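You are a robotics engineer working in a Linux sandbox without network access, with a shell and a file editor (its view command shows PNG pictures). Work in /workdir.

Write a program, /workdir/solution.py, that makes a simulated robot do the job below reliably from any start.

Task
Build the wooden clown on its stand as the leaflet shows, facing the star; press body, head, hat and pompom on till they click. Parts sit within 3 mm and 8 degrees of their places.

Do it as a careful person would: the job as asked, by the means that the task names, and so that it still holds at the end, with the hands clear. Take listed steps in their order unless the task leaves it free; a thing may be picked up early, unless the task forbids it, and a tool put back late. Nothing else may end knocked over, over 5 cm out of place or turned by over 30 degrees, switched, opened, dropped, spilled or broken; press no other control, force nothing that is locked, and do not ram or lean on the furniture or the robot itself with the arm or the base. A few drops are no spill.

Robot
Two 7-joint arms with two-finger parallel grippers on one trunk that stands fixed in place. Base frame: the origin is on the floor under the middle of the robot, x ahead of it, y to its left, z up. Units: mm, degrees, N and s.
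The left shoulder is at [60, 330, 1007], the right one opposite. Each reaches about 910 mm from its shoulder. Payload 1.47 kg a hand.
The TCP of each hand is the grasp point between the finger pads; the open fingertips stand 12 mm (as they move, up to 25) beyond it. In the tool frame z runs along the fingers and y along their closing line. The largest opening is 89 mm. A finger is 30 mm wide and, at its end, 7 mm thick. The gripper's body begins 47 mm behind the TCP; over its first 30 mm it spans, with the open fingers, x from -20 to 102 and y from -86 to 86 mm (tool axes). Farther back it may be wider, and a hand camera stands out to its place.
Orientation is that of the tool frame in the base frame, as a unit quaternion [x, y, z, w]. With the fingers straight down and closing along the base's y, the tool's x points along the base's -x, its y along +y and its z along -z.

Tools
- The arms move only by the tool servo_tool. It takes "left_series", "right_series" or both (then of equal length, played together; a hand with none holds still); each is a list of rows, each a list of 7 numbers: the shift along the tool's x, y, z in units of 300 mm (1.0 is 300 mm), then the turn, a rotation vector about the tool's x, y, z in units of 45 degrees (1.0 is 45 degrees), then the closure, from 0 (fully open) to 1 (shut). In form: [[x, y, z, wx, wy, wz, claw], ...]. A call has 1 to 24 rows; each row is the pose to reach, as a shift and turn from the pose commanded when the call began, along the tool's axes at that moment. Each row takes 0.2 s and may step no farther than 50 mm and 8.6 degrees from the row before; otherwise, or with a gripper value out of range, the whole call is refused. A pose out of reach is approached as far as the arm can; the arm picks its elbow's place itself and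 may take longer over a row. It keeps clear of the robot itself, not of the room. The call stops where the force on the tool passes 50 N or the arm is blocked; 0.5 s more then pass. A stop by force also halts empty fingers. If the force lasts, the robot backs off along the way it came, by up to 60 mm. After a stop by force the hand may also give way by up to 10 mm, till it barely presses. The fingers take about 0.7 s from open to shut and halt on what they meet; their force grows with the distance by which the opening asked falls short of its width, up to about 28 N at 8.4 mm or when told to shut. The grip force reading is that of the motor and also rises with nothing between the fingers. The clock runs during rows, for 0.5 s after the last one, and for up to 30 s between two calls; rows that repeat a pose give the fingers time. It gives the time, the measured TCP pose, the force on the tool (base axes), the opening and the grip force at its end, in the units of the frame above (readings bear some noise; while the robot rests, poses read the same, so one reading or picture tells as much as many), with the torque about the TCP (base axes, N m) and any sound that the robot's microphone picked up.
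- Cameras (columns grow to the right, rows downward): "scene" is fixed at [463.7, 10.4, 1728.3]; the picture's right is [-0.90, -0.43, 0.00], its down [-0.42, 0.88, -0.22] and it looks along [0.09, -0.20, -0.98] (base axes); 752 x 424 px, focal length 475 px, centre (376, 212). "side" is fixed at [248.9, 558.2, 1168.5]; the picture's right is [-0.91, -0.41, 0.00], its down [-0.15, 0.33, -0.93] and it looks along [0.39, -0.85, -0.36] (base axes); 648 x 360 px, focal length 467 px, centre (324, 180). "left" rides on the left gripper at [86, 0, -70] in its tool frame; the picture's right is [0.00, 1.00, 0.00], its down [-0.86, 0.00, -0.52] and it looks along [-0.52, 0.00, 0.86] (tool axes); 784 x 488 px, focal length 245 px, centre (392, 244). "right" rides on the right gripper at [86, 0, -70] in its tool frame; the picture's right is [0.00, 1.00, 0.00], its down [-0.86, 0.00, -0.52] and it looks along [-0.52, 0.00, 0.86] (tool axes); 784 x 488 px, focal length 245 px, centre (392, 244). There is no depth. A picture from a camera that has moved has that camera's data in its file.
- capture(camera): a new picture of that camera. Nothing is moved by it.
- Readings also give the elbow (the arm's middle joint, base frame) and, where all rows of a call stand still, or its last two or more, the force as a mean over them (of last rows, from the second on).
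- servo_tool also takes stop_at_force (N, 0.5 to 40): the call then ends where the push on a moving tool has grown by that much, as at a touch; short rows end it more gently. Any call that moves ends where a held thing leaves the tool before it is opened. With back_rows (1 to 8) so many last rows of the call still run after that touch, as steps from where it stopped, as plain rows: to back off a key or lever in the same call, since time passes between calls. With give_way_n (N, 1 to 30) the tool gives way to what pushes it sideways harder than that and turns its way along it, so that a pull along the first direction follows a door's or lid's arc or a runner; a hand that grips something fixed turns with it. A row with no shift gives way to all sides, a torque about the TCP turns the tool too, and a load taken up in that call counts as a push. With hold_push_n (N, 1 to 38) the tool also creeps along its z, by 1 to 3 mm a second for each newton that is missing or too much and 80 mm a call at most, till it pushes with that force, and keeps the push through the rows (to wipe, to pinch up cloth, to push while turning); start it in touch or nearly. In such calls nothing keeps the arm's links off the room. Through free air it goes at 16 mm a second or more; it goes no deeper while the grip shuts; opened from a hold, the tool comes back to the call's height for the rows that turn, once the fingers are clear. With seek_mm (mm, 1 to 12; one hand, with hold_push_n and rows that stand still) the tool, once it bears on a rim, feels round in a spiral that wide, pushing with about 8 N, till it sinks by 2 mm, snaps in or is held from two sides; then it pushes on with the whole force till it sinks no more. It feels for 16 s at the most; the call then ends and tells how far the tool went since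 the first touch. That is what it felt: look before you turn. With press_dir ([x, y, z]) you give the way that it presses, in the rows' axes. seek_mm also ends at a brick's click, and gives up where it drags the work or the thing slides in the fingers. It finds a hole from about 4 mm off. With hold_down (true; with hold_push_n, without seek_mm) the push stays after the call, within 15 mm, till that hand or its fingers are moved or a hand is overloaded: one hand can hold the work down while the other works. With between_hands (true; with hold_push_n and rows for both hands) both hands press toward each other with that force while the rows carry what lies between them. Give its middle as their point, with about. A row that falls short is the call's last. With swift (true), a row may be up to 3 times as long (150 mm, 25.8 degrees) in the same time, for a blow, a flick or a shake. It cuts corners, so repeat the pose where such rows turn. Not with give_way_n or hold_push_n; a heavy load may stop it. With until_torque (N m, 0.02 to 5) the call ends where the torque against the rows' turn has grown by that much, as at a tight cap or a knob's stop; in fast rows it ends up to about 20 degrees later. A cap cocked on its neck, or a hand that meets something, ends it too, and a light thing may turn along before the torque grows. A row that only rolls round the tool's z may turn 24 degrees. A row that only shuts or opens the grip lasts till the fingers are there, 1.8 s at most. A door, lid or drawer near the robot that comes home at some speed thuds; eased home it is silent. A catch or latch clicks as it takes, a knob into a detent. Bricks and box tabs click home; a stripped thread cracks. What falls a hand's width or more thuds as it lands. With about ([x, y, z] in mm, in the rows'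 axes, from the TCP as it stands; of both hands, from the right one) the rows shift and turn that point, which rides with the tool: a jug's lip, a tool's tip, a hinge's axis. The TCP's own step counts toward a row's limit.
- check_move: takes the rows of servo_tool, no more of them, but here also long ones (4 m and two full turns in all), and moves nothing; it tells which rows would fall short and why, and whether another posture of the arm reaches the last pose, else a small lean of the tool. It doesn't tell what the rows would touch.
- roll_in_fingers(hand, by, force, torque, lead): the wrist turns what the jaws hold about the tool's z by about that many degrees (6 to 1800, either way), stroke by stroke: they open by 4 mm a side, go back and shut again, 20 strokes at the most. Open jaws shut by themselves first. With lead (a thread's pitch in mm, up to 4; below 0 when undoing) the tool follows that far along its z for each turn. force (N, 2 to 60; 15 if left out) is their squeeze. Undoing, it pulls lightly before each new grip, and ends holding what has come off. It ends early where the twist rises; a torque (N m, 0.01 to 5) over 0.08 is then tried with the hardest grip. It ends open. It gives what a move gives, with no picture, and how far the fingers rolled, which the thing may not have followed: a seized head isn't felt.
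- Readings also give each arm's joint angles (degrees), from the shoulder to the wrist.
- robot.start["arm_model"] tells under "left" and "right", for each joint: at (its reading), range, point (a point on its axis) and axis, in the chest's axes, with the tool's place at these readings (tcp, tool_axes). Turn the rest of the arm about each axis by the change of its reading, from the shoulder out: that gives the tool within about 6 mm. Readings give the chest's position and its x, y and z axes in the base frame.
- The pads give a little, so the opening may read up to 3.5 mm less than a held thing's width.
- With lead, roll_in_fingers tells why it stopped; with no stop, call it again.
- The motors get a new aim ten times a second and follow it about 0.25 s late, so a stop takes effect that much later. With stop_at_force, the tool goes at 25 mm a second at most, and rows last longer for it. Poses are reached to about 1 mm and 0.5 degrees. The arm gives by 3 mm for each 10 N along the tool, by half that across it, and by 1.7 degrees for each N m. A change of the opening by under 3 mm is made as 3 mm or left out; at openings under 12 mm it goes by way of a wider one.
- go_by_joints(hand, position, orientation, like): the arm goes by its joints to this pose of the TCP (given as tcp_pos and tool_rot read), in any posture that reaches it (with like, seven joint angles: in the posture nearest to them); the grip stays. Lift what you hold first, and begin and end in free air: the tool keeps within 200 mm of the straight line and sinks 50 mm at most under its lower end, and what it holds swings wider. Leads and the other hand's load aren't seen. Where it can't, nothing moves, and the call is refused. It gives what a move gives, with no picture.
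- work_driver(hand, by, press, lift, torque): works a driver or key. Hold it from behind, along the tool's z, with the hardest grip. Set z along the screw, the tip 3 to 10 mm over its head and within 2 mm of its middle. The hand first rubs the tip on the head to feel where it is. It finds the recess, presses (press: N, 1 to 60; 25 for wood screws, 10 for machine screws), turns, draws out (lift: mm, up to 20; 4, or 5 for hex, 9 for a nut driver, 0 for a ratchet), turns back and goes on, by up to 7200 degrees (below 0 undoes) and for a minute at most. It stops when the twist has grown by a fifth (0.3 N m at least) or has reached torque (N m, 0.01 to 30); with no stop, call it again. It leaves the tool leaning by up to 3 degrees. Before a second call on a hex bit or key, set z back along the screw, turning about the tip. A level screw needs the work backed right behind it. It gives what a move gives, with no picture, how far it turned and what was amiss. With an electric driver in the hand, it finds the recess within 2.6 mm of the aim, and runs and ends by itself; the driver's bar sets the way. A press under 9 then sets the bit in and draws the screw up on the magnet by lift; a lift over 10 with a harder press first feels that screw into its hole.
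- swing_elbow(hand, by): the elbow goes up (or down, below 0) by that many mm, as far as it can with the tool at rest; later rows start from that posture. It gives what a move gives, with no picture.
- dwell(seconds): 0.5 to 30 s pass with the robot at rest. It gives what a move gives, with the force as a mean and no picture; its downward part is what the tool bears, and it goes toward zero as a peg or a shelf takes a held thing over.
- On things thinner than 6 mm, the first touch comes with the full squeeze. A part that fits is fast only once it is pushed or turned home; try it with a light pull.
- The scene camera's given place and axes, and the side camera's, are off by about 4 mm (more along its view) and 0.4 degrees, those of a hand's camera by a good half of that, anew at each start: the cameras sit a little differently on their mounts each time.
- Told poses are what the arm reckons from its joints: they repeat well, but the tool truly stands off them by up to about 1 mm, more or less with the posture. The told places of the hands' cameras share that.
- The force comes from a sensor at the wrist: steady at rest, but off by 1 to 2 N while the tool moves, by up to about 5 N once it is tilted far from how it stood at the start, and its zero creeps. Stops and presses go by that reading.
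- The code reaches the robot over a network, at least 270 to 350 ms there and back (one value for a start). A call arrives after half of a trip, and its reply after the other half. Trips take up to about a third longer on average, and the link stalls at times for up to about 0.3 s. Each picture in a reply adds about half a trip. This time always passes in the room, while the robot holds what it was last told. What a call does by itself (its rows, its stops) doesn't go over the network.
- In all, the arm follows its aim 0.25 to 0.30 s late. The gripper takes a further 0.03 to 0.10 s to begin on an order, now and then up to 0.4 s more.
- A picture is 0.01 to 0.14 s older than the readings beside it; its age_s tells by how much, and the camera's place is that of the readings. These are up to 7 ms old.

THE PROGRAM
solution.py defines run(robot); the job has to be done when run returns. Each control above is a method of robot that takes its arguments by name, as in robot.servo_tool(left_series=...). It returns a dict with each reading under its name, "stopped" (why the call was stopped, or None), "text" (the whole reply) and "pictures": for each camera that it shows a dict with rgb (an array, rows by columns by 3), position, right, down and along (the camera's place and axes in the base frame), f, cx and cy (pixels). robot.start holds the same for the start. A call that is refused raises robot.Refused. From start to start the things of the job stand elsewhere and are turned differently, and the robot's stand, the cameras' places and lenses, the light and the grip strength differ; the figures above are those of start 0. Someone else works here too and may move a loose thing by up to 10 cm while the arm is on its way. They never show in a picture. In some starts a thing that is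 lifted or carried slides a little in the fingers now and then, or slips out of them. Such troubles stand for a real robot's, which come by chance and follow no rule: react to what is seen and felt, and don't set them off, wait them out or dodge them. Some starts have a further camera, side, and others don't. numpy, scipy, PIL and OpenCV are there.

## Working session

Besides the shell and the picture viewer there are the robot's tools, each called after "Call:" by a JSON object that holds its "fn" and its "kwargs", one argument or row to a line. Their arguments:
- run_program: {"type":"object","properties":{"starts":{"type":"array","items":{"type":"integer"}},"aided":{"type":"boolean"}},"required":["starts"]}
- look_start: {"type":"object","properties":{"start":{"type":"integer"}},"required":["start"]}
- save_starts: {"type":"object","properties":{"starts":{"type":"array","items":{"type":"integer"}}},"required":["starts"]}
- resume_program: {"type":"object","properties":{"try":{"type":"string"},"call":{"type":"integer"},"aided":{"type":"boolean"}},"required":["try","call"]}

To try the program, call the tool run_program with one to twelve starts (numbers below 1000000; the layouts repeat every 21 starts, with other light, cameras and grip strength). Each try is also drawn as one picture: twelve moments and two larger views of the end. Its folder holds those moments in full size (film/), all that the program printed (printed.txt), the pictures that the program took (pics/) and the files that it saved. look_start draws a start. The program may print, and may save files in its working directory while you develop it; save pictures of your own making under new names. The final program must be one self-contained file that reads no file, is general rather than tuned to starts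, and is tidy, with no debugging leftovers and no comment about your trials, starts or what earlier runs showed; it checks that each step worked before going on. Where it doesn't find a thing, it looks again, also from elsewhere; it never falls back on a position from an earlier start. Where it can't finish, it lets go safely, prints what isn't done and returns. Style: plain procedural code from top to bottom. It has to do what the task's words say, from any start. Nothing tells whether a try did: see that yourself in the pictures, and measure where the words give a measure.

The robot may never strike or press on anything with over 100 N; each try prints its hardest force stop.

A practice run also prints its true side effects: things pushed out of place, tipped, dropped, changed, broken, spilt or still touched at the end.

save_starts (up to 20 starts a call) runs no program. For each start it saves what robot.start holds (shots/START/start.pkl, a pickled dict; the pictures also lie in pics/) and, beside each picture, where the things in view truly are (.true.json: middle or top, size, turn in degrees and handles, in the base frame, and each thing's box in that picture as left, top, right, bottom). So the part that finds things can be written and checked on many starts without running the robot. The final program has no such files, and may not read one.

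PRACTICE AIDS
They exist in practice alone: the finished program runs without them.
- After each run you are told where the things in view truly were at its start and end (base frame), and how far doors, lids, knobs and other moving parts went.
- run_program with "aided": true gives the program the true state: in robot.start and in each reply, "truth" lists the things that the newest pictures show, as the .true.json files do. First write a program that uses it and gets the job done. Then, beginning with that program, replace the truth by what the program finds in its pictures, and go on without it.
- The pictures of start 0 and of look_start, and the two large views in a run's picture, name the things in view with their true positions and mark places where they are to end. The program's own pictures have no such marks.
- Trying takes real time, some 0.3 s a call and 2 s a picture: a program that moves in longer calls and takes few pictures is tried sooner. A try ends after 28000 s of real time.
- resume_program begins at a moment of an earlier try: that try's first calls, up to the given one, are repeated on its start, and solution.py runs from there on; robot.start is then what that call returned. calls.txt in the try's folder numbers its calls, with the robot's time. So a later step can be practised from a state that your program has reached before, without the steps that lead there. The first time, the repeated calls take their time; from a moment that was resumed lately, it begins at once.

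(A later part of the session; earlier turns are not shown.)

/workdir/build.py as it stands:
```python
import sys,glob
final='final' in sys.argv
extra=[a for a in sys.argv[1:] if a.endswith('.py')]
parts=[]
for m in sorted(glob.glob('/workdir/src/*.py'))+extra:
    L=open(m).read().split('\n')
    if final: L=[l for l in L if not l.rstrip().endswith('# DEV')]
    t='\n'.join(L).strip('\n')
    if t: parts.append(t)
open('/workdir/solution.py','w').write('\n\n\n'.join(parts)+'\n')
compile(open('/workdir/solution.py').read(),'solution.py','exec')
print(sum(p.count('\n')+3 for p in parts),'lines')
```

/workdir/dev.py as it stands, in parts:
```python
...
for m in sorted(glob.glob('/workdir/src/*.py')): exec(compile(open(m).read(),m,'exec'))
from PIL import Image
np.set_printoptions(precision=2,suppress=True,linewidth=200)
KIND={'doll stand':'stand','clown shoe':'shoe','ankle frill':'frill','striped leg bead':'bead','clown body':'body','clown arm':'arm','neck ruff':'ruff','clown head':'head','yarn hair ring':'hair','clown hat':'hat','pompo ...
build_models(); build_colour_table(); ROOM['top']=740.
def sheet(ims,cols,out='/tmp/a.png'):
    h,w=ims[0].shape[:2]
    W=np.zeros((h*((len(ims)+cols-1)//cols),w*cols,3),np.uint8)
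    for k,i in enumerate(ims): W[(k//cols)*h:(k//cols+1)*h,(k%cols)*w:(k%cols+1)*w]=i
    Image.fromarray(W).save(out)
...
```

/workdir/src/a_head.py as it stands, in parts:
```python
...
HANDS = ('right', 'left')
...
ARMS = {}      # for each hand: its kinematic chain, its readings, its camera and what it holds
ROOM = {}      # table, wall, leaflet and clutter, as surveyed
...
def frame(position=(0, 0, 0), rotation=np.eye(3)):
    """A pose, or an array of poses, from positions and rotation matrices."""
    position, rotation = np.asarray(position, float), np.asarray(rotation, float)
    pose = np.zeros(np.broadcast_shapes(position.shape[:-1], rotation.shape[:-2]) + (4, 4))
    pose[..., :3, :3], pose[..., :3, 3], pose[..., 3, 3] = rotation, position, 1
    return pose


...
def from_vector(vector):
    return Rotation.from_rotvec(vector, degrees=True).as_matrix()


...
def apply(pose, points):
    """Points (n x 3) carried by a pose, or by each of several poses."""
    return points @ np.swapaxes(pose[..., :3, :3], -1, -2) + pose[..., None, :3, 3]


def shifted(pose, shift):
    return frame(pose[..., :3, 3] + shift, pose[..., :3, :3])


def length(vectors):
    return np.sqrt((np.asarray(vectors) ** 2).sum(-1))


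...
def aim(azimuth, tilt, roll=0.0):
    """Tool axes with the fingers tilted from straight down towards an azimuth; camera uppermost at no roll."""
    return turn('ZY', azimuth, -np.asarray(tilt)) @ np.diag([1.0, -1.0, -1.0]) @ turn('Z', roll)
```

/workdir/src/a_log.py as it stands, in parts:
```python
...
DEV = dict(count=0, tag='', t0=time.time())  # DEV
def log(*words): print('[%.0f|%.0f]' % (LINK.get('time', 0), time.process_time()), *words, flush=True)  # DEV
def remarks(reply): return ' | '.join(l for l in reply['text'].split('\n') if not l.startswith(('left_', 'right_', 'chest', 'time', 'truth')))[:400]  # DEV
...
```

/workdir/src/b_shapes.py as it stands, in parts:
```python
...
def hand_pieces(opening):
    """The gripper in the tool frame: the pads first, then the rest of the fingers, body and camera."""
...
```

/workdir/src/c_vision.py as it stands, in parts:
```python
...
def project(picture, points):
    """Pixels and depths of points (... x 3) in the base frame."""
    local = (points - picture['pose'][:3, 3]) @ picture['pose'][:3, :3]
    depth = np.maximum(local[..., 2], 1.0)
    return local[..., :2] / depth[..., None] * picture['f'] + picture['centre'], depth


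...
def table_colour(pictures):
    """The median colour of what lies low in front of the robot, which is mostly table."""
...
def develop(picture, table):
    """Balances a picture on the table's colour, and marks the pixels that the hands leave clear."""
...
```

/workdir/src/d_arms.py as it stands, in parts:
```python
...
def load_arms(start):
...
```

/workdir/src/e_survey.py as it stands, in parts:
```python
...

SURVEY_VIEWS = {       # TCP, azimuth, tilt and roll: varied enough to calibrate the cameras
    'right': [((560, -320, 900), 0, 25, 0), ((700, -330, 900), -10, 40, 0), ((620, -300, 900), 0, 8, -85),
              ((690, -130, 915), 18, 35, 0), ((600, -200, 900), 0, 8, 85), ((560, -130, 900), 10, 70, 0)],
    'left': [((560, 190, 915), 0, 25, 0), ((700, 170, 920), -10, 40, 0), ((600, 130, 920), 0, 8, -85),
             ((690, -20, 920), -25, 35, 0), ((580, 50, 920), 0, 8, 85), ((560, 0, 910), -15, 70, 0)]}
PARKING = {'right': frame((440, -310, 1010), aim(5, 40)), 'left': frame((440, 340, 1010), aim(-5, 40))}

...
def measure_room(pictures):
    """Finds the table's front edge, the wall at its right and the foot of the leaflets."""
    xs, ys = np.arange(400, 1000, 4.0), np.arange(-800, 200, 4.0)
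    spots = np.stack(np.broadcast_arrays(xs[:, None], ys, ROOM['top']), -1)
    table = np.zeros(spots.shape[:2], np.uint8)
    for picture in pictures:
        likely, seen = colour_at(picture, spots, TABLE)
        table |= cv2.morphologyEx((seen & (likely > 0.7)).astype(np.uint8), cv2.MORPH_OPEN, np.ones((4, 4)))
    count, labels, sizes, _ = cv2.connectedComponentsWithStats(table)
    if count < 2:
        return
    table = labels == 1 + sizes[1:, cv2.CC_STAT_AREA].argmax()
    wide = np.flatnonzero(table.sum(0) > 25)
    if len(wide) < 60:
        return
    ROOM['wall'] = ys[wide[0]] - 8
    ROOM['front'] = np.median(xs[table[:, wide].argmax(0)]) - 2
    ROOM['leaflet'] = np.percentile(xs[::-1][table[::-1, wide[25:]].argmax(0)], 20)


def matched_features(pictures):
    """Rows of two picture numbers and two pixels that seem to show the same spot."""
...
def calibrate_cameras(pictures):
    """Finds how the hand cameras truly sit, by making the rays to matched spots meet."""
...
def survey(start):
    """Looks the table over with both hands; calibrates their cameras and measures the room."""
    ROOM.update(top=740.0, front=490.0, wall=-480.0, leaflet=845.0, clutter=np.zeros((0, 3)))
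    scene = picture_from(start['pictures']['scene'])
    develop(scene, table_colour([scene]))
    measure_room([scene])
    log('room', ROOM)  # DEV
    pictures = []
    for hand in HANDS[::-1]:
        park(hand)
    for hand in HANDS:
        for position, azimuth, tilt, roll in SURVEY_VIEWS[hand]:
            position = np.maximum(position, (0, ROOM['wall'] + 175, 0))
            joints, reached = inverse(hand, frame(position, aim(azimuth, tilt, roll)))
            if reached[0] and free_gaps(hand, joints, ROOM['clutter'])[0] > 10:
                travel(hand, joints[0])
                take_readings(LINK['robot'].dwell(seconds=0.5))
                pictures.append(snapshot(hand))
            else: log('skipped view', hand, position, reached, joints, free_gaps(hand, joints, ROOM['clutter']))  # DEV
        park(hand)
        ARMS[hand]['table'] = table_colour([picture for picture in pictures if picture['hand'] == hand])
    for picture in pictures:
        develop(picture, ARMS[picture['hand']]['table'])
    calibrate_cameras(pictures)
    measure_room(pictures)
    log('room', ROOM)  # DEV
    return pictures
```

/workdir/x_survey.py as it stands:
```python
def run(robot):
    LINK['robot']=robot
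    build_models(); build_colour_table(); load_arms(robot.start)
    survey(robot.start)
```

Call:
{"fn": "run_program", "kwargs": {
  "starts": [2,13],
  "aided": true
}}

```text
start 2: the program ran to its end; ended at 79 s after 48 calls; force stops 0; side effects: none; picture: runs/007_start2/film.png
truly, at the start (base frame, mm): doll stand middle [680.0, -122.0, 777.0], turned -96.0 degrees; clown shoe middle [568.0, 151.0, 747.0], turned 13.0 degrees; ankle frill middle [528.0, -79.0, 744.0], turned 133.0 degrees; striped leg bead middle [815.0, 58.0, 752.0], turned -47.0 degrees; clown arm middle [615.0, -28.0, 750.0], turned 7.0 degrees; clown shoe middle [545.0, -156.0, 747.0], turned -36.0 degrees; ankle frill middle [582.0, -44.0, 744.0], turned 42.0 degrees; striped leg bead middle [682.0, -5.0, 752.0], turned -60.0 degrees; clown arm middle [726.0, -37.0, 750.0], turned -46.0 degrees; neck ruff middle [578.0, -306.0, 744.0], turned -85.0 degrees; yarn hair ring middle [585.0, -232.0, 744.0], turned -106.0 degrees; wooden balloon middle [725.0, 67.0, 801.0], turned -90.0 degrees; clown body middle [758.0, -255.0, 759.0], turned 90.0 degrees; clown head middle [713.0, -326.0, 756.0], turned 66.0 degrees; clown hat middle [548.0, -388.0, 756.0], turned 32.0 degrees; pompom middle [648.0, 124.0, 748.0], turned 103.0 degrees
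truly, at the end (base frame, mm): doll stand middle [680.0, -122.0, 777.0], turned -96.0 degrees; clown shoe middle [568.0, 151.0, 747.0], turned 13.0 degrees; ankle frill middle [528.0, -79.0, 744.0], turned 133.0 degrees; striped leg bead middle [815.0, 58.0, 752.0], turned -47.0 degrees; clown arm middle [615.0, -28.0, 750.0], turned 7.0 degrees; clown shoe middle [545.0, -156.0, 747.0], turned -36.0 degrees; ankle frill middle [582.0, -44.0, 744.0], turned 42.0 degrees; striped leg bead middle [682.0, -5.0, 752.0], turned -60.0 degrees; clown arm middle [726.0, -37.0, 750.0], turned -46.0 degrees; neck ruff middle [578.0, -306.0, 744.0], turned -85.0 degrees; yarn hair ring middle [585.0, -232.0, 744.0], turned -106.0 degrees; wooden balloon middle [725.0, 67.0, 801.0], turned -90.0 degrees; clown body middle [758.0, -255.0, 759.0], turned 90.0 degrees; clown head middle [713.0, -326.0, 756.0], turned 66.0 degrees; clown hat middle [548.0, -388.0, 756.0], turned 32.0 degrees; pompom middle [648.0, 124.0, 748.0], turned 103.0 degrees
 None
[17|1] picture p001 right 
[19|1] hop right [ 700. -330.  900.] q [ 18.  22. -20. 120. -21.  -0.  32.] dq [ 1.  0. -0.  0.  3. -0. -3.] None
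[20|1] picture p002 right 
[23|1] hop right [ 670.3 -330.3  890.9] q [ 11.  19. -11. 116.  -9.  23. -26.] dq [-1. -0.  1.  0. -1. -0.  1.] None
[25|1] hop right [ 620. -300.  900.] q [  3.  16.  -0. 111.  -1.  46. -81.] dq [-1. -0.  1.  0. -1. -0.  1.] None
[27|1] picture p003 right 
[30|1] hop right [ 690. -130.  915.] q [ 17.  22.   0. 112.   1.  10.  -1.] dq [ 0. -0. -0. -0.  1.  0. -1.] None
[32|1] picture p004 right 
[34|1] hop right [ 650.4 -162.3  902.2] q [ 16.  18.  -0. 112.  -1.  28.  50.] dq [ 0. -0. -0.  0.  0. -0. -0.] None
[36|1] hop right [ 600. -200.  900.] q [ 14.  15.  -0. 112.  -3.  46. 101.] dq [-0.  0.  0.  0. -0.  0. -0.] None
[38|2] picture p005 right 
[40|2] hop right [ 620.7 -110.8  857.2] q [ 25.  21.  -2. 130.  10.  -9.  50.] dq [-1.  0.  0. -0. -1.  0.  1.] None
[43|2] hop right [ 560. -130.  900.] q [ 36.  27.  -4. 147.  23. -64.  -1.] dq [-0. -0.  0.  0. -0.  0.  0.] None
[44|2] picture p006 right 
[48|2] hop right [ 440. -310. 1010.] q [  4. -46.  -1. 165.   2.  21.  -4.] dq [ 0. -0. -0.  0.  0. -0. -0.] None
[50|2] hop left [560. 190. 915.] q [ 17.   1.  -0. 135. -19.  22.  32.] dq [-2.  0.  2. -0. -0.  0.  0.] None
[51|2] picture p007 left 
[53|2] hop left [700. 170. 920.] q [ 20.  21.  -7. 116.  -9.   3.  13.] dq [ 0. -0.  0. -0.  0.  0. -0.] None
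[55|2] picture p008 left 
[58|2] hop left [600. 130. 920.] q [ 22.  17.  -0. 105.  -4.  50. 108.] dq [ 2. -0. -2.  0.  1. -0. -1.] None
[60|2] picture p009 left 
[63|2] hop left [690. -20. 920.] q [31. 32. -2. 96. -5. 17.  9.] dq [-0. -0.  0. -0. -1.  0.  1.] None
[64|2] picture p010 left 
[67|2] hop left [580.  50. 920.] q [ 30.  20.  -1. 100.  -5.  52. -53.] dq [ 0. -0.  0.  0. -0. -0.  0.] None
[69|2] picture p011 left 
[72|2] hop left [586.8 -57.9 872.8] q [ 45.  26.  -7. 117.  16.  -0. -28.] dq [-1. -0.  1.  0. -3.  0.  2.] None
[74|2] hop left [560.  -0. 910.] q [ 61.  32. -14. 133.  36. -53.  -3.] dq [-1.  0.  1. -0.  0. -1. -1.] None
[75|2] picture p012 left 
[79|2] hop left [ 440.  340. 1010.] q [  0. -46.  -3. 165.   8.  22. -14.] dq [ 0. -0. -0.  0. -1. -0.  1.] None
[79|5] calibration 1017 0.19 [ 0.4  0.9  2.9  0.4  1.3 -2.8] [ 0.4  0.6  1.7  0.  -0.6 -1.1] 0.34
[79|5] room {'top': 740.0, 'front': np.float64(502.0), 'wall': np.float64(-540.0), 'leaflet': np.float64(860.0), 'clutter': array([], shape=(0, 3), dtype=float64)}

start 13: the program ran to its end; ended at 77 s after 46 calls; force stops 0; side effects: none; picture: runs/007_start13/film.png
truly, at the start (base frame, mm): doll stand middle [678.0, 11.0, 777.0], turned 176.0 degrees; clown shoe middle [796.0, 135.0, 747.0], turned -128.0 degrees; ankle frill middle [796.0, -9.0, 744.0], turned 1.0 degrees; striped leg bead middle [755.0, -221.0, 752.0], turned 61.0 degrees; clown arm middle [613.0, 35.0, 747.0], turned 71.0 degrees; clown shoe middle [629.0, -106.0, 747.0], turned -19.0 degrees; ankle frill middle [664.0, -184.0, 744.0], turned 58.0 degrees; striped leg bead middle [568.0, -147.0, 752.0], turned -83.0 degrees; clown arm middle [628.0, 109.0, 758.0], turned 97.0 degrees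; neck ruff middle [677.0, -353.0, 744.0], turned -8.0 degrees; yarn hair ring middle [749.0, -138.0, 744.0], turned 62.0 degrees; wooden balloon middle [725.0, 117.0, 801.0], turned -90.0 degrees; clown body middle [582.0, -223.0, 759.0], turned -172.0 degrees; clown head middle [754.0, -329.0, 756.0], turned -135.0 degrees; clown hat middle [608.0, -364.0, 756.0], turned 15.0 degrees; pompom middle [559.0, -42.0, 748.0], turned -47.0 degrees
truly, at the end (base frame, mm): doll stand middle [678.0, 11.0, 777.0], turned 176.0 degrees; clown shoe middle [796.0, 135.0, 747.0], turned -128.0 degrees; ankle frill middle [796.0, -9.0, 744.0], turned 1.0 degrees; striped leg bead middle [755.0, -221.0, 752.0], turned 61.0 degrees; clown arm middle [613.0, 35.0, 747.0], turned 71.0 degrees; clown shoe middle [629.0, -106.0, 747.0], turned -19.0 degrees; ankle frill middle [664.0, -184.0, 744.0], turned 58.0 degrees; striped leg bead middle [568.0, -147.0, 752.0], turned -83.0 degrees; clown arm middle [628.0, 109.0, 758.0], turned 97.0 degrees; neck ruff middle [677.0, -353.0, 744.0], turned -8.0 degrees; yarn hair ring middle [749.0, -138.0, 744.0], turned 62.0 degrees; wooden balloon middle [725.0, 117.0, 801.0], turned -90.0 degrees; clown body middle [582.0, -223.0, 759.0], turned -172.0 degrees; clown head middle [754.0, -329.0, 756.0], turned -135.0 degrees; clown hat middle [608.0, -364.0, 756.0], turned 15.0 degrees; pompom middle [559.0, -42.0, 748.0], turned -47.0 degrees
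 None
[14|1] picture p001 right 
[17|1] hop right [ 700. -309.  900.] q [ 21.  22. -22. 119. -27.   1.  40.] dq [ 1.  0. -1.  0.  2. -0. -2.] None
[18|1] picture p002 right 
[21|1] hop right [ 671.3 -325.2  892. ] q [ 13.  19. -11. 115. -13.  23. -22.] dq [-1. -0.  1.  0. -1.  0.  1.] None
[24|1] hop right [ 620. -300.  900.] q [  3.  16.  -0. 111.  -1.  46. -81.] dq [-2. -0.  2.  0. -0. -0. -0.] None
[25|1] picture p003 right 
[28|1] hop right [ 690. -130.  915.] q [ 17.  22.   0. 112.   1.  10.  -1.] dq [ 2.  0. -2.  0.  2. -0. -1.] None
[30|1] picture p004 right 
[32|1] hop right [ 650.1 -161.9  901.5] q [ 17.  18.  -1. 112.  -0.  28.  49.] dq [ 0.  0. -0. -0.  1.  0. -0.] None
[35|1] hop right [ 600. -200.  900.] q [ 14.  15.  -0. 112.  -3.  46. 101.] dq [ 0. -0. -0.  0. -0. -0.  0.] None
[36|1] picture p005 right 
[39|1] hop right [ 620.9 -110.6  857.9] q [ 26.  21.  -2. 130.  10.  -9.  50.] dq [ 0.  0.  0. -0.  3.  0. -3.] None
[41|1] hop right [ 560. -130.  900.] q [ 36.  27.  -4. 147.  23. -64.  -1.] dq [-0. -0.  1. -0.  0.  0. -0.] None
[42|1] picture p006 right 
[46|1] hop right [ 440. -310. 1010.] q [  4. -46.  -1. 165.   2.  21.  -4.] dq [-0. -0.  0.  0.  0. -0. -0.] None
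[48|1] hop left [560. 190. 915.] q [ 17.   1.  -0. 135. -19.  22.  32.] dq [-3.  0.  3. -0.  0.  0.  0.] None
[49|2] picture p007 left 
[51|2] hop left [700. 170. 920.] q [ 20.  21.  -7. 116.  -9.   3.  13.] dq [-1.  0.  1. -0.  1.  1. -1.] None
[53|2] picture p008 left 
[56|2] hop left [600. 130. 920.] q [ 22.  17.  -0. 105.  -4.  50. 108.] dq [ 0. -0. -0.  0.  0. -0. -0.] None
[58|2] picture p009 left 
[61|2] hop left [690. -20. 920.] q [31. 32. -2. 96. -5. 17.  9.] dq [-0.  0.  0. -0. -0. -0.  0.] None
[63|2] picture p010 left 
[66|2] hop left [580.  50. 920.] q [ 30.  20.  -1. 100.  -5.  52. -53.] dq [-1. -0.  1.  0. -1. -0.  0.] None
[67|2] picture p011 left 
[70|2] hop left [586.8 -58.  872.4] q [ 45.  26.  -7. 117.  16.  -0. -28.] dq [-0.  0.  0. -0. -2.  0.  1.] None
[72|2] hop left [560.   0. 910.] q [ 61.  32. -14. 133.  36. -53.  -3.] dq [-1. -0.  1. -0.  0. -0. -0.] None
[73|2] picture p012 left 
[77|2] hop left [ 440.  340. 1010.] q [  0. -46.  -3. 165.   8.  22. -14.] dq [ 1. -0. -1. -0. -1.  0.  0.] None
[77|5] calibration 1171 0.17 [ 0.2 -3.   0.4 -1.6  1.6 -1. ] [-0.7 -1.1 -3.4  0.9 -2.   1.9] 0.25
[77|5] room {'top': 740.0, 'front': np.float64(498.0), 'wall': np.float64(-492.0), 'leaflet': np.float64(856.0), 'clutter': array([], shape=(0, 3), dtype=float64)}
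```

```bash
cd /workdir && python3 - <<'E'
s=open('src/e_survey.py').read()
s=s.replace("PARKING = {'right': frame((440, -310, 1010), aim(5, 40)), 'left': frame((440, 340, 1010), aim(-5, 40))}","PARKING = {'right': frame((500, -300, 1060), aim(5, 25)), 'left': frame((500, 320, 1060), aim(0, 25))}")
s=s.replace("""    ROOM.update(top=740.0, front=490.0, wall=-480.0, leaflet=845.0, clutter=np.zeros((0, 3)))
""","""    unknown = np.mgrid[490:850:25, -600:400:25, 860:861].reshape(3, -1).T
    ROOM.update(top=740.0, front=490.0, wall=-480.0, leaflet=845.0, clutter=unknown)
""")
s=s.replace("log('room', ROOM)","log('room', [float(ROOM[k]) for k in ('front', 'wall', 'leaflet')])")
a=s.index("SURVEY_VIEWS = {"); b=s.index("PARKING =")
s=s[:a]+"""SURVEY_VIEWS = {       # TCP, azimuth, tilt and roll: varied enough to calibrate the cameras
    'right': [((560, -340, 905), 0, 25, 0), ((620, -300, 905), 0, 8, -75), ((710, -330, 905), -5, 40, 0),
              ((620, -190, 905), 5, 68, 0), ((700, -120, 905), 18, 35, 0), ((580, -170, 905), 0, 8, 75)],
    'left': [((560, 190, 905), -5, 25, 0), ((620, 150, 905), -10, 8, -75), ((710, 160, 905), -10, 40, 0),
             ((610, 40, 905), -15, 68, 0), ((700, -10, 905), -25, 35, 0), ((570, 20, 905), -20, 8, 75)]}
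"""+s[b:]
s=s.replace("argmax(0)]) - 2","argmax(0)]) - 8").replace("argmax(0)], 20)","argmax(0)], 20) - 6")
open('src/e_survey.py','w').write(s)
s=open('src/a_log.py').read()
s=s.replace("*words, flush=True)","*words, flush=True, file=DEV.get('out') or DEV.setdefault('out', open('log.txt', 'w')))")
open('src/a_log.py','w').write(s)
s=open('dev.py').read()
s=s.replace("from PIL import Image\n","from PIL import Image\nDEV['out']=sys.stdout\n")
open('dev.py','w').write(s)
E
python3 build.py x_survey.py
```

```text
958 lines
```

Call:
{"fn": "run_program", "kwargs": {
  "starts": [7,8,10,11,14],
  "aided": true
}}

```text
start 7: the program ran to its end; ended at 93 s after 60 calls; force stops 0; side effects: none; picture: runs/008_start7/film.png
truly, at the start (base frame, mm): doll stand middle [631.0, -70.0, 777.0], turned 158.0 degrees; clown shoe middle [518.0, -112.0, 747.0], turned -65.0 degrees; ankle frill middle [632.0, -171.0, 744.0], turned -98.0 degrees; striped leg bead middle [592.0, 30.0, 752.0], turned -10.0 degrees; clown arm middle [530.0, 112.0, 745.0], turned -9.0 degrees; clown shoe middle [768.0, -54.0, 747.0], turned -170.0 degrees; ankle frill middle [755.0, -305.0, 744.0], turned 45.0 degrees; striped leg bead middle [781.0, -168.0, 752.0], turned -26.0 degrees; clown arm middle [639.0, 124.0, 750.0], turned 70.0 degrees; neck ruff middle [527.0, -270.0, 744.0], turned -81.0 degrees; yarn hair ring middle [539.0, -342.0, 744.0], turned -176.0 degrees; wooden balloon middle [725.0, 67.0, 801.0], turned -90.0 degrees; clown body middle [790.0, 21.0, 759.0], turned -2.0 degrees; clown head middle [606.0, -265.0, 756.0], turned 174.0 degrees; clown hat middle [705.0, -173.0, 756.0], turned 108.0 degrees; pompom middle [715.0, -390.0, 748.0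], turned -99.0 degrees
truly, at the end (base frame, mm): doll stand middle [631.0, -70.0, 777.0], turned 158.0 degrees; clown shoe middle [518.0, -112.0, 747.0], turned -65.0 degrees; ankle frill middle [632.0, -171.0, 744.0], turned -98.0 degrees; striped leg bead middle [592.0, 30.0, 752.0], turned -10.0 degrees; clown arm middle [530.0, 112.0, 745.0], turned -9.0 degrees; clown shoe middle [768.0, -54.0, 747.0], turned -170.0 degrees; ankle frill middle [755.0, -305.0, 744.0], turned 45.0 degrees; striped leg bead middle [781.0, -168.0, 752.0], turned -26.0 degrees; clown arm middle [639.0, 124.0, 750.0], turned 70.0 degrees; neck ruff middle [527.0, -270.0, 744.0], turned -81.0 degrees; yarn hair ring middle [539.0, -342.0, 744.0], turned -176.0 degrees; wooden balloon middle [725.0, 67.0, 801.0], turned -90.0 degrees; clown body middle [790.0, 21.0, 759.0], turned -2.0 degrees; clown head middle [606.0, -265.0, 756.0], turned 174.0 degrees; clown hat middle [705.0, -173.0, 756.0], turned 108.0 degrees; pompom middle [715.0, -390.0, 748.0], turned -99.0 degrees

start 8: the program ran to its end; ended at 91 s after 60 calls; force stops 0; side effects: none; picture: runs/008_start8/film.png
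truly, at the start (base frame, mm): doll stand middle [700.0, -45.0, 777.0], turned -90.0 degrees; clown shoe middle [532.0, -30.0, 747.0], turned -112.0 degrees; ankle frill middle [757.0, 46.0, 744.0], turned 51.0 degrees; striped leg bead middle [603.0, -167.0, 752.0], turned -131.0 degrees; clown arm middle [629.0, -257.0, 745.0], turned 43.0 degrees; clown shoe middle [668.0, -142.0, 747.0], turned 74.0 degrees; ankle frill middle [665.0, 190.0, 744.0], turned 106.0 degrees; striped leg bead middle [616.0, 52.0, 752.0], turned -128.0 degrees; clown arm middle [578.0, -12.0, 745.0], turned 38.0 degrees; neck ruff middle [762.0, -195.0, 744.0], turned -171.0 degrees; yarn hair ring middle [597.0, -34.0, 744.0], turned -3.0 degrees; wooden balloon middle [725.0, 117.0, 801.0], turned -90.0 degrees; clown body middle [637.0, -326.0, 759.0], turned -154.0 degrees; clown head middle [772.0, -46.0, 756.0], turned -122.0 degrees; clown hat middle [750.0, -295.0, 756.0], turned 22.0 degrees; pompom middle [510.0, 89.0, 748.0], turned 103.0 degrees
truly, at the end (base frame, mm): doll stand middle [700.0, -45.0, 777.0], turned -90.0 degrees; clown shoe middle [532.0, -30.0, 747.0], turned -112.0 degrees; ankle frill middle [757.0, 46.0, 744.0], turned 51.0 degrees; striped leg bead middle [603.0, -167.0, 752.0], turned -131.0 degrees; clown arm middle [629.0, -257.0, 745.0], turned 43.0 degrees; clown shoe middle [668.0, -142.0, 747.0], turned 74.0 degrees; ankle frill middle [665.0, 190.0, 744.0], turned 106.0 degrees; striped leg bead middle [616.0, 52.0, 752.0], turned -128.0 degrees; clown arm middle [578.0, -12.0, 745.0], turned 38.0 degrees; neck ruff middle [762.0, -195.0, 744.0], turned -171.0 degrees; yarn hair ring middle [597.0, -34.0, 744.0], turned -3.0 degrees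; wooden balloon middle [725.0, 117.0, 801.0], turned -90.0 degrees; clown body middle [637.0, -326.0, 759.0], turned -154.0 degrees; clown head middle [772.0, -46.0, 756.0], turned -122.0 degrees; clown hat middle [750.0, -295.0, 756.0], turned 22.0 degrees; pompom middle [510.0, 89.0, 748.0], turned 103.0 degrees

start 10: the program ran to its end; ended at 91 s after 60 calls; force stops 0; side effects: none; picture: runs/008_start10/film.png
truly, at the start (base frame, mm): doll stand middle [698.0, -131.0, 777.0], turned -89.0 degrees; clown shoe middle [577.0, -15.0, 747.0], turned -2.0 degrees; ankle frill middle [563.0, -169.0, 744.0], turned 151.0 degrees; striped leg bead middle [522.0, -66.0, 752.0], turned -155.0 degrees; clown arm middle [715.0, 70.0, 750.0], turned 127.0 degrees; clown shoe middle [544.0, -218.0, 747.0], turned -102.0 degrees; ankle frill middle [597.0, -88.0, 744.0], turned -163.0 degrees; striped leg bead middle [806.0, -165.0, 752.0], turned -71.0 degrees; clown arm middle [646.0, 143.0, 757.0], turned -36.0 degrees; neck ruff middle [725.0, -369.0, 744.0], turned -32.0 degrees; yarn hair ring middle [742.0, -237.0, 744.0], turned 69.0 degrees; wooden balloon middle [725.0, 117.0, 801.0], turned -90.0 degrees; clown body middle [819.0, -14.0, 759.0], turned 102.0 degrees; clown head middle [531.0, -317.0, 756.0], turned 96.0 degrees; clown hat middle [643.0, -262.0, 756.0], turned -94.0 degrees; pompom middle [646.0, 197.0, 748.0], turned -110.0 degrees
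truly, at the end (base frame, mm): doll stand middle [698.0, -131.0, 777.0], turned -89.0 degrees; clown shoe middle [577.0, -15.0, 747.0], turned -2.0 degrees; ankle frill middle [563.0, -169.0, 744.0], turned 151.0 degrees; striped leg bead middle [522.0, -66.0, 752.0], turned -155.0 degrees; clown arm middle [715.0, 70.0, 750.0], turned 127.0 degrees; clown shoe middle [544.0, -218.0, 747.0], turned -102.0 degrees; ankle frill middle [597.0, -88.0, 744.0], turned -163.0 degrees; striped leg bead middle [806.0, -165.0, 752.0], turned -71.0 degrees; clown arm middle [646.0, 143.0, 757.0], turned -36.0 degrees; neck ruff middle [725.0, -369.0, 744.0], turned -32.0 degrees; yarn hair ring middle [742.0, -237.0, 744.0], turned 69.0 degrees; wooden balloon middle [725.0, 117.0, 801.0], turned -90.0 degrees; clown body middle [819.0, -14.0, 759.0], turned 102.0 degrees; clown head middle [531.0, -317.0, 756.0], turned 96.0 degrees; clown hat middle [643.0, -262.0, 756.0], turned -94.0 degrees; pompom middle [646.0, 197.0, 748.0], turned -110.0 degrees

start 11: the program ran to its end; ended at 90 s after 60 calls; force stops 0; side effects: none; picture: runs/008_start11/film.png
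truly, at the start (base frame, mm): doll stand middle [700.0, -45.0, 777.0], turned -90.0 degrees; clown shoe middle [763.0, -186.0, 747.0], turned 120.0 degrees; ankle frill middle [664.0, -151.0, 744.0], turned -113.0 degrees; striped leg bead middle [590.0, 185.0, 752.0], turned -82.0 degrees; clown arm middle [754.0, -59.0, 747.0], turned -122.0 degrees; clown shoe middle [586.0, -151.0, 747.0], turned -167.0 degrees; ankle frill middle [535.0, 23.0, 744.0], turned 159.0 degrees; striped leg bead middle [597.0, -4.0, 752.0], turned 143.0 degrees; clown arm middle [585.0, -51.0, 752.0], turned 134.0 degrees; neck ruff middle [554.0, -269.0, 744.0], turned 174.0 degrees; yarn hair ring middle [683.0, -335.0, 744.0], turned -179.0 degrees; wooden balloon middle [725.0, 117.0, 801.0], turned -90.0 degrees; clown body middle [782.0, 8.0, 759.0], turned -7.0 degrees; clown head middle [782.0, -335.0, 756.0], turned -26.0 degrees; clown hat middle [693.0, -225.0, 756.0], turned -114.0 degrees; pompom middle [763.0, -232.0, 748.0], turned 107.0 degrees
truly, at the end (base frame, mm): doll stand middle [700.0, -45.0, 777.0], turned -90.0 degrees; clown shoe middle [763.0, -186.0, 747.0], turned 120.0 degrees; ankle frill middle [664.0, -151.0, 744.0], turned -113.0 degrees; striped leg bead middle [590.0, 185.0, 752.0], turned -82.0 degrees; clown arm middle [754.0, -59.0, 747.0], turned -122.0 degrees; clown shoe middle [586.0, -151.0, 747.0], turned -167.0 degrees; ankle frill middle [535.0, 23.0, 744.0], turned 159.0 degrees; striped leg bead middle [597.0, -4.0, 752.0], turned 143.0 degrees; clown arm middle [585.0, -51.0, 752.0], turned 134.0 degrees; neck ruff middle [554.0, -269.0, 744.0], turned 174.0 degrees; yarn hair ring middle [683.0, -335.0, 744.0], turned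 -179.0 degrees; wooden balloon middle [725.0, 117.0, 801.0], turned -90.0 degrees; clown body middle [782.0, 8.0, 759.0], turned -7.0 degrees; clown head middle [782.0, -335.0, 756.0], turned -26.0 degrees; clown hat middle [693.0, -225.0, 756.0], turned -114.0 degrees; pompom middle [763.0, -232.0, 748.0], turned 107.0 degrees

start 14: the program ran to its end; ended at 96 s after 60 calls; force stops 0; side effects: none; picture: runs/008_start14/film.png
truly, at the start (base frame, mm): doll stand middle [683.0, -47.0, 777.0], turned -1.0 degrees; clown shoe middle [800.0, -13.0, 747.0], turned 53.0 degrees; ankle frill middle [566.0, 57.0, 744.0], turned 85.0 degrees; striped leg bead middle [542.0, 210.0, 752.0], turned -62.0 degrees; clown arm middle [582.0, 113.0, 757.0], turned 100.0 degrees; clown shoe middle [520.0, 74.0, 747.0], turned -171.0 degrees; ankle frill middle [562.0, -62.0, 744.0], turned -31.0 degrees; striped leg bead middle [569.0, 3.0, 752.0], turned 166.0 degrees; clown arm middle [663.0, 160.0, 752.0], turned -10.0 degrees; neck ruff middle [750.0, -272.0, 744.0], turned 125.0 degrees; yarn hair ring middle [733.0, -183.0, 744.0], turned 23.0 degrees; wooden balloon middle [725.0, 117.0, 801.0], turned -90.0 degrees; clown body middle [615.0, -153.0, 759.0], turned 114.0 degrees; clown head middle [812.0, 101.0, 756.0], turned 47.0 degrees; clown hat middle [692.0, -346.0, 756.0], turned 130.0 degrees; pompom middle [826.0, -118.0, 748.0], turned 77.0 degrees
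truly, at the end (base frame, mm): doll stand middle [683.0, -47.0, 777.0], turned -1.0 degrees; clown shoe middle [800.0, -13.0, 747.0], turned 53.0 degrees; ankle frill middle [566.0, 57.0, 744.0], turned 85.0 degrees; striped leg bead middle [542.0, 210.0, 752.0], turned -62.0 degrees; clown arm middle [582.0, 113.0, 757.0], turned 100.0 degrees; clown shoe middle [520.0, 74.0, 747.0], turned -171.0 degrees; ankle frill middle [562.0, -62.0, 744.0], turned -31.0 degrees; striped leg bead middle [569.0, 3.0, 752.0], turned 166.0 degrees; clown arm middle [663.0, 160.0, 752.0], turned -10.0 degrees; neck ruff middle [750.0, -272.0, 744.0], turned 125.0 degrees; yarn hair ring middle [733.0, -183.0, 744.0], turned 23.0 degrees; wooden balloon middle [725.0, 117.0, 801.0], turned -90.0 degrees; clown body middle [615.0, -153.0, 759.0], turned 114.0 degrees; clown head middle [812.0, 101.0, 756.0], turned 47.0 degrees; clown hat middle [692.0, -346.0, 756.0], turned 130.0 degrees; pompom middle [826.0, -118.0, 748.0], turned 77.0 degrees
```

```bash
cd /workdir; ls runs; grep -h "calib\|room\|refus\|skip" runs/008*/log.txt; ls runs/008_start7
```

```text
002_start0
003_start0
004_start12
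005_start12
006_start12
007_start13
007_start2
008_start10
008_start11
008_start14
008_start7
008_start8
[0|1] room [496.0, -496.0, 854.0]
[91|5] calibration 904 0.21 [ 1.6 -5.5  1.4  1.   1.4 -6.2] [ 1.7 -0.7  1.5 -1.9 -0.8  1.1] 0.85
[91|5] room [496.0, -488.0, 850.0]
[0|1] room [504.0, -492.0, 842.0]
[90|6] calibration 894 0.23 [-0.3  2.2 -1.   1.   0.9 -0.3] [-1.2  0.5  0.6  1.2  0.2 -0.1] 0.17
[90|6] room [492.0, -488.0, 834.0]
[0|1] room [536.0, -492.0, 858.0]
[96|6] calibration 961 0.23 [ 0.3 -0.5 -4.7 -1.  -3.2 -2.8] [-1.7 -0.3 -0.8 -1.1 -1.5  1.1] 0.57
[96|6] room [496.0, -492.0, 850.0]
[0|1] room [496.0, -536.0, 850.0]
[93|6] calibration 1005 0.19 [ 1.4 -0.8 -3.3 -0.2  1.6 -0.2] [-2.2  0.2  0.8  0.2  0.4 -1.1] 0.33
[93|6] room [496.0, -540.0, 854.0]
[0|1] room [492.0, -500.0, 830.0]
[91|5] calibration 949 0.2 [ 1.  -1.7 -5.9  1.7 -1.   1.5] [ 2.   1.1  1.6 -0.5 -0.1 -0.1] 0.29
[91|5] room [496.0, -488.0, 834.0]
calls.txt
film
film.png
log.txt
p001.pkl
p001.png
p002.pkl
p002.png
p003.pkl
p003.png
p004.pkl
p004.png
p005.pkl
p005.png
p006.pkl
p006.png
p007.pkl
p007.png
p008.pkl
p008.png
p009.pkl
p009.png
p010.pkl
p010.png
p011.pkl
p011.png
p012.pkl
p012.png
pics
printed.txt
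solution.py
```

```bash
cd /workdir && cat >> dev.py <<'E'
def loadpic(f,table=None):
    s=pickle.load(open(f.replace('.png','.pkl'),'rb'))
    p=dict(raw=np.array(Image.open(f.replace('.pkl','.png')).convert('RGB')),told=s['told'],pose=s['pose'],f=s['f'],centre=s['centre'],hand=s['hand'],doubt=0.4,truth=s['truth'],name=f,state=s,
      hands=[(hand_pieces(s['arms'][h]['opening'])[:10 if h==s['hand'] else None],s['arms'][h]['pose']) for h in HANDS])
    if table is None: table=s['arms'][s['hand']]['table']
    if table is not None: develop(p,table)
    return p
def loadsurvey(run,cal=True):
    n=int(run.split('start')[-1])%21
    load_arms(pickle.load(open(f'/workdir/shots/{n%20}/start.pkl','rb')))
    ps=[loadpic(f) for f in sorted(glob.glob(f'/workdir/runs/{run}/p0*.png'))[:12]]
    ROOM.update(top=740.0, front=490.0, wall=-480.0, leaflet=845.0, clutter=np.zeros((0, 3)))
    for h in HANDS: ARMS[h]['table']=table_colour([p for p in ps if p['hand']==h])
    for p in ps: develop(p,ARMS[p['hand']]['table'])
    if cal:
        fn=f'/workdir/runs/{run}/cal.pkl'
        if not os.path.exists(fn):
            calibrate_cameras(ps); pickle.dump(([p['pose'] for p in ps],{h:ARMS[h]['mount'] for h in HANDS}),open(fn,'wb'))
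        P,M=pickle.load(open(fn,'rb'))
        for p,T in zip(ps,P): p['pose']=T
        for h in HANDS: ARMS[h]['mount']=M[h]
        measure_room(ps)
    truth={}
    for p in ps:
        for t in p['truth'] or []: truth[(t['name'],tuple(t['centre']))]=t
    return ps,[dict(t,kind=KIND[t['name']]) for t in truth.values() if t['name'] in KIND]
RUNS=['007_start2','007_start13','008_start7','008_start8','008_start10','008_start11','008_start14']
E
cat > /tmp/t3.py <<'E'
exec(open('/workdir/dev.py').read())
for run in ('008_start10','008_start14','008_start11'):
    ps,tr=loadsurvey(run,False)
    rows = matched_features(ps)
    first, second = rows[:, 0].astype(int), rows[:, 1].astype(int)
    told = np.array([p['told'] for p in ps]); which = np.array([HANDS.index(p['hand']) for p in ps])
    focal, centre = (np.array([p[key] for p in ps]) for key in ('f', 'centre'))
    print(run,focal[[0,-1]],centre[[0,-1]].ravel())
    def misses(v,mode):
        m=v[:12].reshape(2,6); M=frame(m[:,:3]*2.5,from_vector(m[:,3:]*.25))
        f=focal*(1+0.01*v[12:14][which]*(mode>=1)); c=centre+v[14:18].reshape(2,2)[which]*2*(mode>=2)
        flat_a = np.c_[(rows[:, 2:4] - c[first]) / f[first, None], np.ones(len(rows))]
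        flat_b = np.c_[(rows[:, 4:6] - c[second]) / f[second, None], np.ones(len(rows))]
        w=v[21:].reshape(-1,6)
        poses=shifted(told@M[which],w[:,:3]*.3+v[18:21]*(which[:,None]-.5)*1.0)@frame((0,0,0),from_vector(w[:,3:]*.05))
        axes_a, axes_b = poses[first, :3, :3], poses[second, :3, :3]
        a, b = (axes_a @ flat_a[..., None])[..., 0], (axes_b @ flat_b[..., None])[..., 0]
        base = poses[second, :3, 3] - poses[first, :3, 3]
        lines = np.c_[(np.cross(b, base)[:, None] @ axes_a)[:, 0, :2], (np.cross(base, a)[:, None] @ axes_b)[:, 0, :2]]
        return focal[first] * (np.cross(a, b) * base).sum(1) / (length(lines) + 1e-9)
    for mode in (0,2):
        v=np.zeros(21+6*len(ps))
        for gate in (10,3,1.5):
            near=abs(misses(v,mode))<gate
            v=least_squares(lambda v:np.r_[misses(v,mode)[near],0.4*v],v,loss='soft_l1',f_scale=gate/3,max_nfev=15).x
        print(mode,near.sum(),np.median(abs(misses(v,mode)[near])).round(3),'R',v[:3]*2.5,v[3:6]*.25,'L',v[6:9]*2.5,v[9:12]*.25,'f%',v[12:14],'c',v[14:18]*2,'arm',v[18:21])
        if mode==0:
            w=v[21:].reshape(-1,6); print((w[:,:3]*.3).T); print((w[:,3:]*.05).T); print(np.bincount(np.r_[first[near],second[near]]))
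E
sed -i 's/^np.set_printoptions(precision=2,suppress=True,linewidth=200)/np.set_printoptions(precision=2,suppress=True,linewidth=220)/' dev.py; python3 /tmp/t3.py
```

```text
008_start10 [245.2 245.2] [392. 244. 392. 244.]
0 893 0.218 R [ 1.   -1.37  2.07] [ 0.66  0.17 -0.5 ] L [ 1.44 -0.29  0.45] [-0.2  -0.09  0.18] f% [-0. -0.] c [ 0.  0.  0. -0.] arm [-0.42 -2.35 -0.03]
[[-0.14  0.46 -2.59  0.05  0.2   0.02 -0.21  0.11  0.25 -0.19 -0.27  0.27]
 [ 0.02 -0.19 -0.08  0.32  0.35 -0.19  0.03  0.02 -0.14 -0.01 -0.   -0.02]
 [-0.12 -0.01 -0.52  0.16  0.87 -0.06 -0.32 -0.46 -0.22  0.51  0.24  0.27]]
[[ 0.01 -0.02  0.51  0.13 -0.05 -0.57  0.09  0.02 -0.06 -0.04 -0.1   0.1 ]
 [ 0.05  0.02 -0.06 -0.01  0.05 -0.04 -0.01 -0.03 -0.02 -0.03  0.04  0.06]
 [ 0.09 -0.04  0.03 -0.01 -0.08  0.01  0.01  0.01  0.02  0.01 -0.01 -0.03]]
[ 43  34  58 282 228 145  56 113 154 315 231 127]
2 907 0.259 R [ 3.64 -0.34 -1.69] [ 0.31  0.14 -0.53] L [-0.05 -1.24 -1.77] [-0.31 -0.09  0.19] f% [0.89 0.62] c [ 1.66  1.75 -1.36 -0.17] arm [-0.98 -2.38 -0.2 ]
008_start14 [245.2 245.2] [392. 244. 392. 244.]
0 938 0.218 R [-0.34 -0.01 -4.99] [-0.09 -0.33 -0.24] L [-2.1   0.1  -2.02] [-0.01 -0.14  0.19] f% [-0. -0.] c [-0. -0. -0.  0.] arm [-0.59 -0.26 -0.76]
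[[ 0.31 -0.08 -0.97  0.1   0.11  0.03 -0.15  0.08 -0.11 -0.32  0.86  0.02]
 [ 0.3   0.06 -0.39 -0.07  0.04  0.04  0.19  0.03 -0.25  0.01 -0.05  0.03]
 [ 0.06  0.03 -2.01  0.09  0.08  0.2   0.08 -0.63 -0.41  0.2  -0.05  0.67]]
[[-0.04 -0.02  0.25  0.04  0.01 -0.12  0.03 -0.    0.04 -0.02 -0.19  0.03]
 [ 0.01  0.09 -0.29  0.02 -0.02 -0.01  0.02 -0.02 -0.04 -0.01  0.05 -0.  ]
 [ 0.03  0.05 -0.12 -0.02  0.06 -0.05  0.02 -0.04 -0.01 -0.02  0.    0.1 ]]
[ 43  35  53 261 187 215  50 128 160 318 251 175]
2 944 0.216 R [-0.23 -0.53 -5.18] [-0.08 -0.32 -0.26] L [-2.54 -0.39 -3.47] [-0.16 -0.15  0.13] f% [-0.09  0.54] c [ 0.05 -0.2  -0.42  0.41] arm [-0.85  0.54 -0.37]
008_start11 [245.2 245.2] [392. 244. 392. 244.]
0 880 0.257 R [-0.2  -0.1  -0.97] [-0.2   0.09 -0.07] L [-1.99  0.3   2.04] [ 0.12  0.1  -0.05] f% [-0. -0.] c [-0. -0. -0.  0.] arm [0.1  0.24 1.03]
[[ 0.36  0.05 -0.08 -0.2  -0.06  0.    0.08 -0.35  0.66 -0.25  0.15 -0.07]
 [ 0.16 -0.14 -0.01  0.09 -0.14  0.02 -0.23 -0.05  0.27 -0.06 -0.08  0.21]
 [ 1.15  0.03 -0.58  0.19  0.03 -0.8  -0.23  0.9  -0.08  0.04  0.05 -0.1 ]]
[[-0.02  0.02  0.05 -0.06 -0.07  0.06  0.05  0.29 -0.13 -0.04 -0.05  0.03]
 [ 0.16 -0.01  0.02 -0.01  0.01 -0.17  0.02  0.02  0.04 -0.02 -0.03 -0.02]
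 [-0.    0.17 -0.07  0.01  0.05 -0.28 -0.01 -0.09  0.03  0.02  0.02  0.  ]]
[ 68  33  69 215 151 145  85 147 167 286 233 161]
2 885 0.268 R [ 1.22 -0.64  0.31] [ 0.21  0.04 -0.1 ] L [-2.45  0.85  0.46] [ 0.08  0.14 -0.13] f% [-0.24  0.54] c [ 1.19 -2.93 -0.11  0.56] arm [-1.01 -0.45  0.96]
```

```bash
cd /workdir && python3 - <<'E'
exec(open('/workdir/dev.py').read())
ims=[]
for run in ('008_start7','007_start13'):
    ps,tr=loadsurvey(run,False)
    for h in HANDS:
        m=np.median([p['raw'] for p in ps if p['hand']==h],0)
        im=cv2.resize((255*(m[265:445,170:330]/255)**.5).astype(np.uint8),None,fx=5,fy=5,interpolation=cv2.INTER_CUBIC)
        p=[p for p in ps if p['hand']==h][0]
        pc=p['hands'][HANDS.index(h)]
        for piece in pc[0][:4]:
            uv=project(p,apply(pc[1],piece['corners']))[0]
            cv2.polylines(im,[cv2.convexHull(((uv-[170,265])*5).astype(np.int32))],True,(255,0,0),1)
        ims.append(im)
sheet(ims[:2],2)
E
```

```text
(no output)
```

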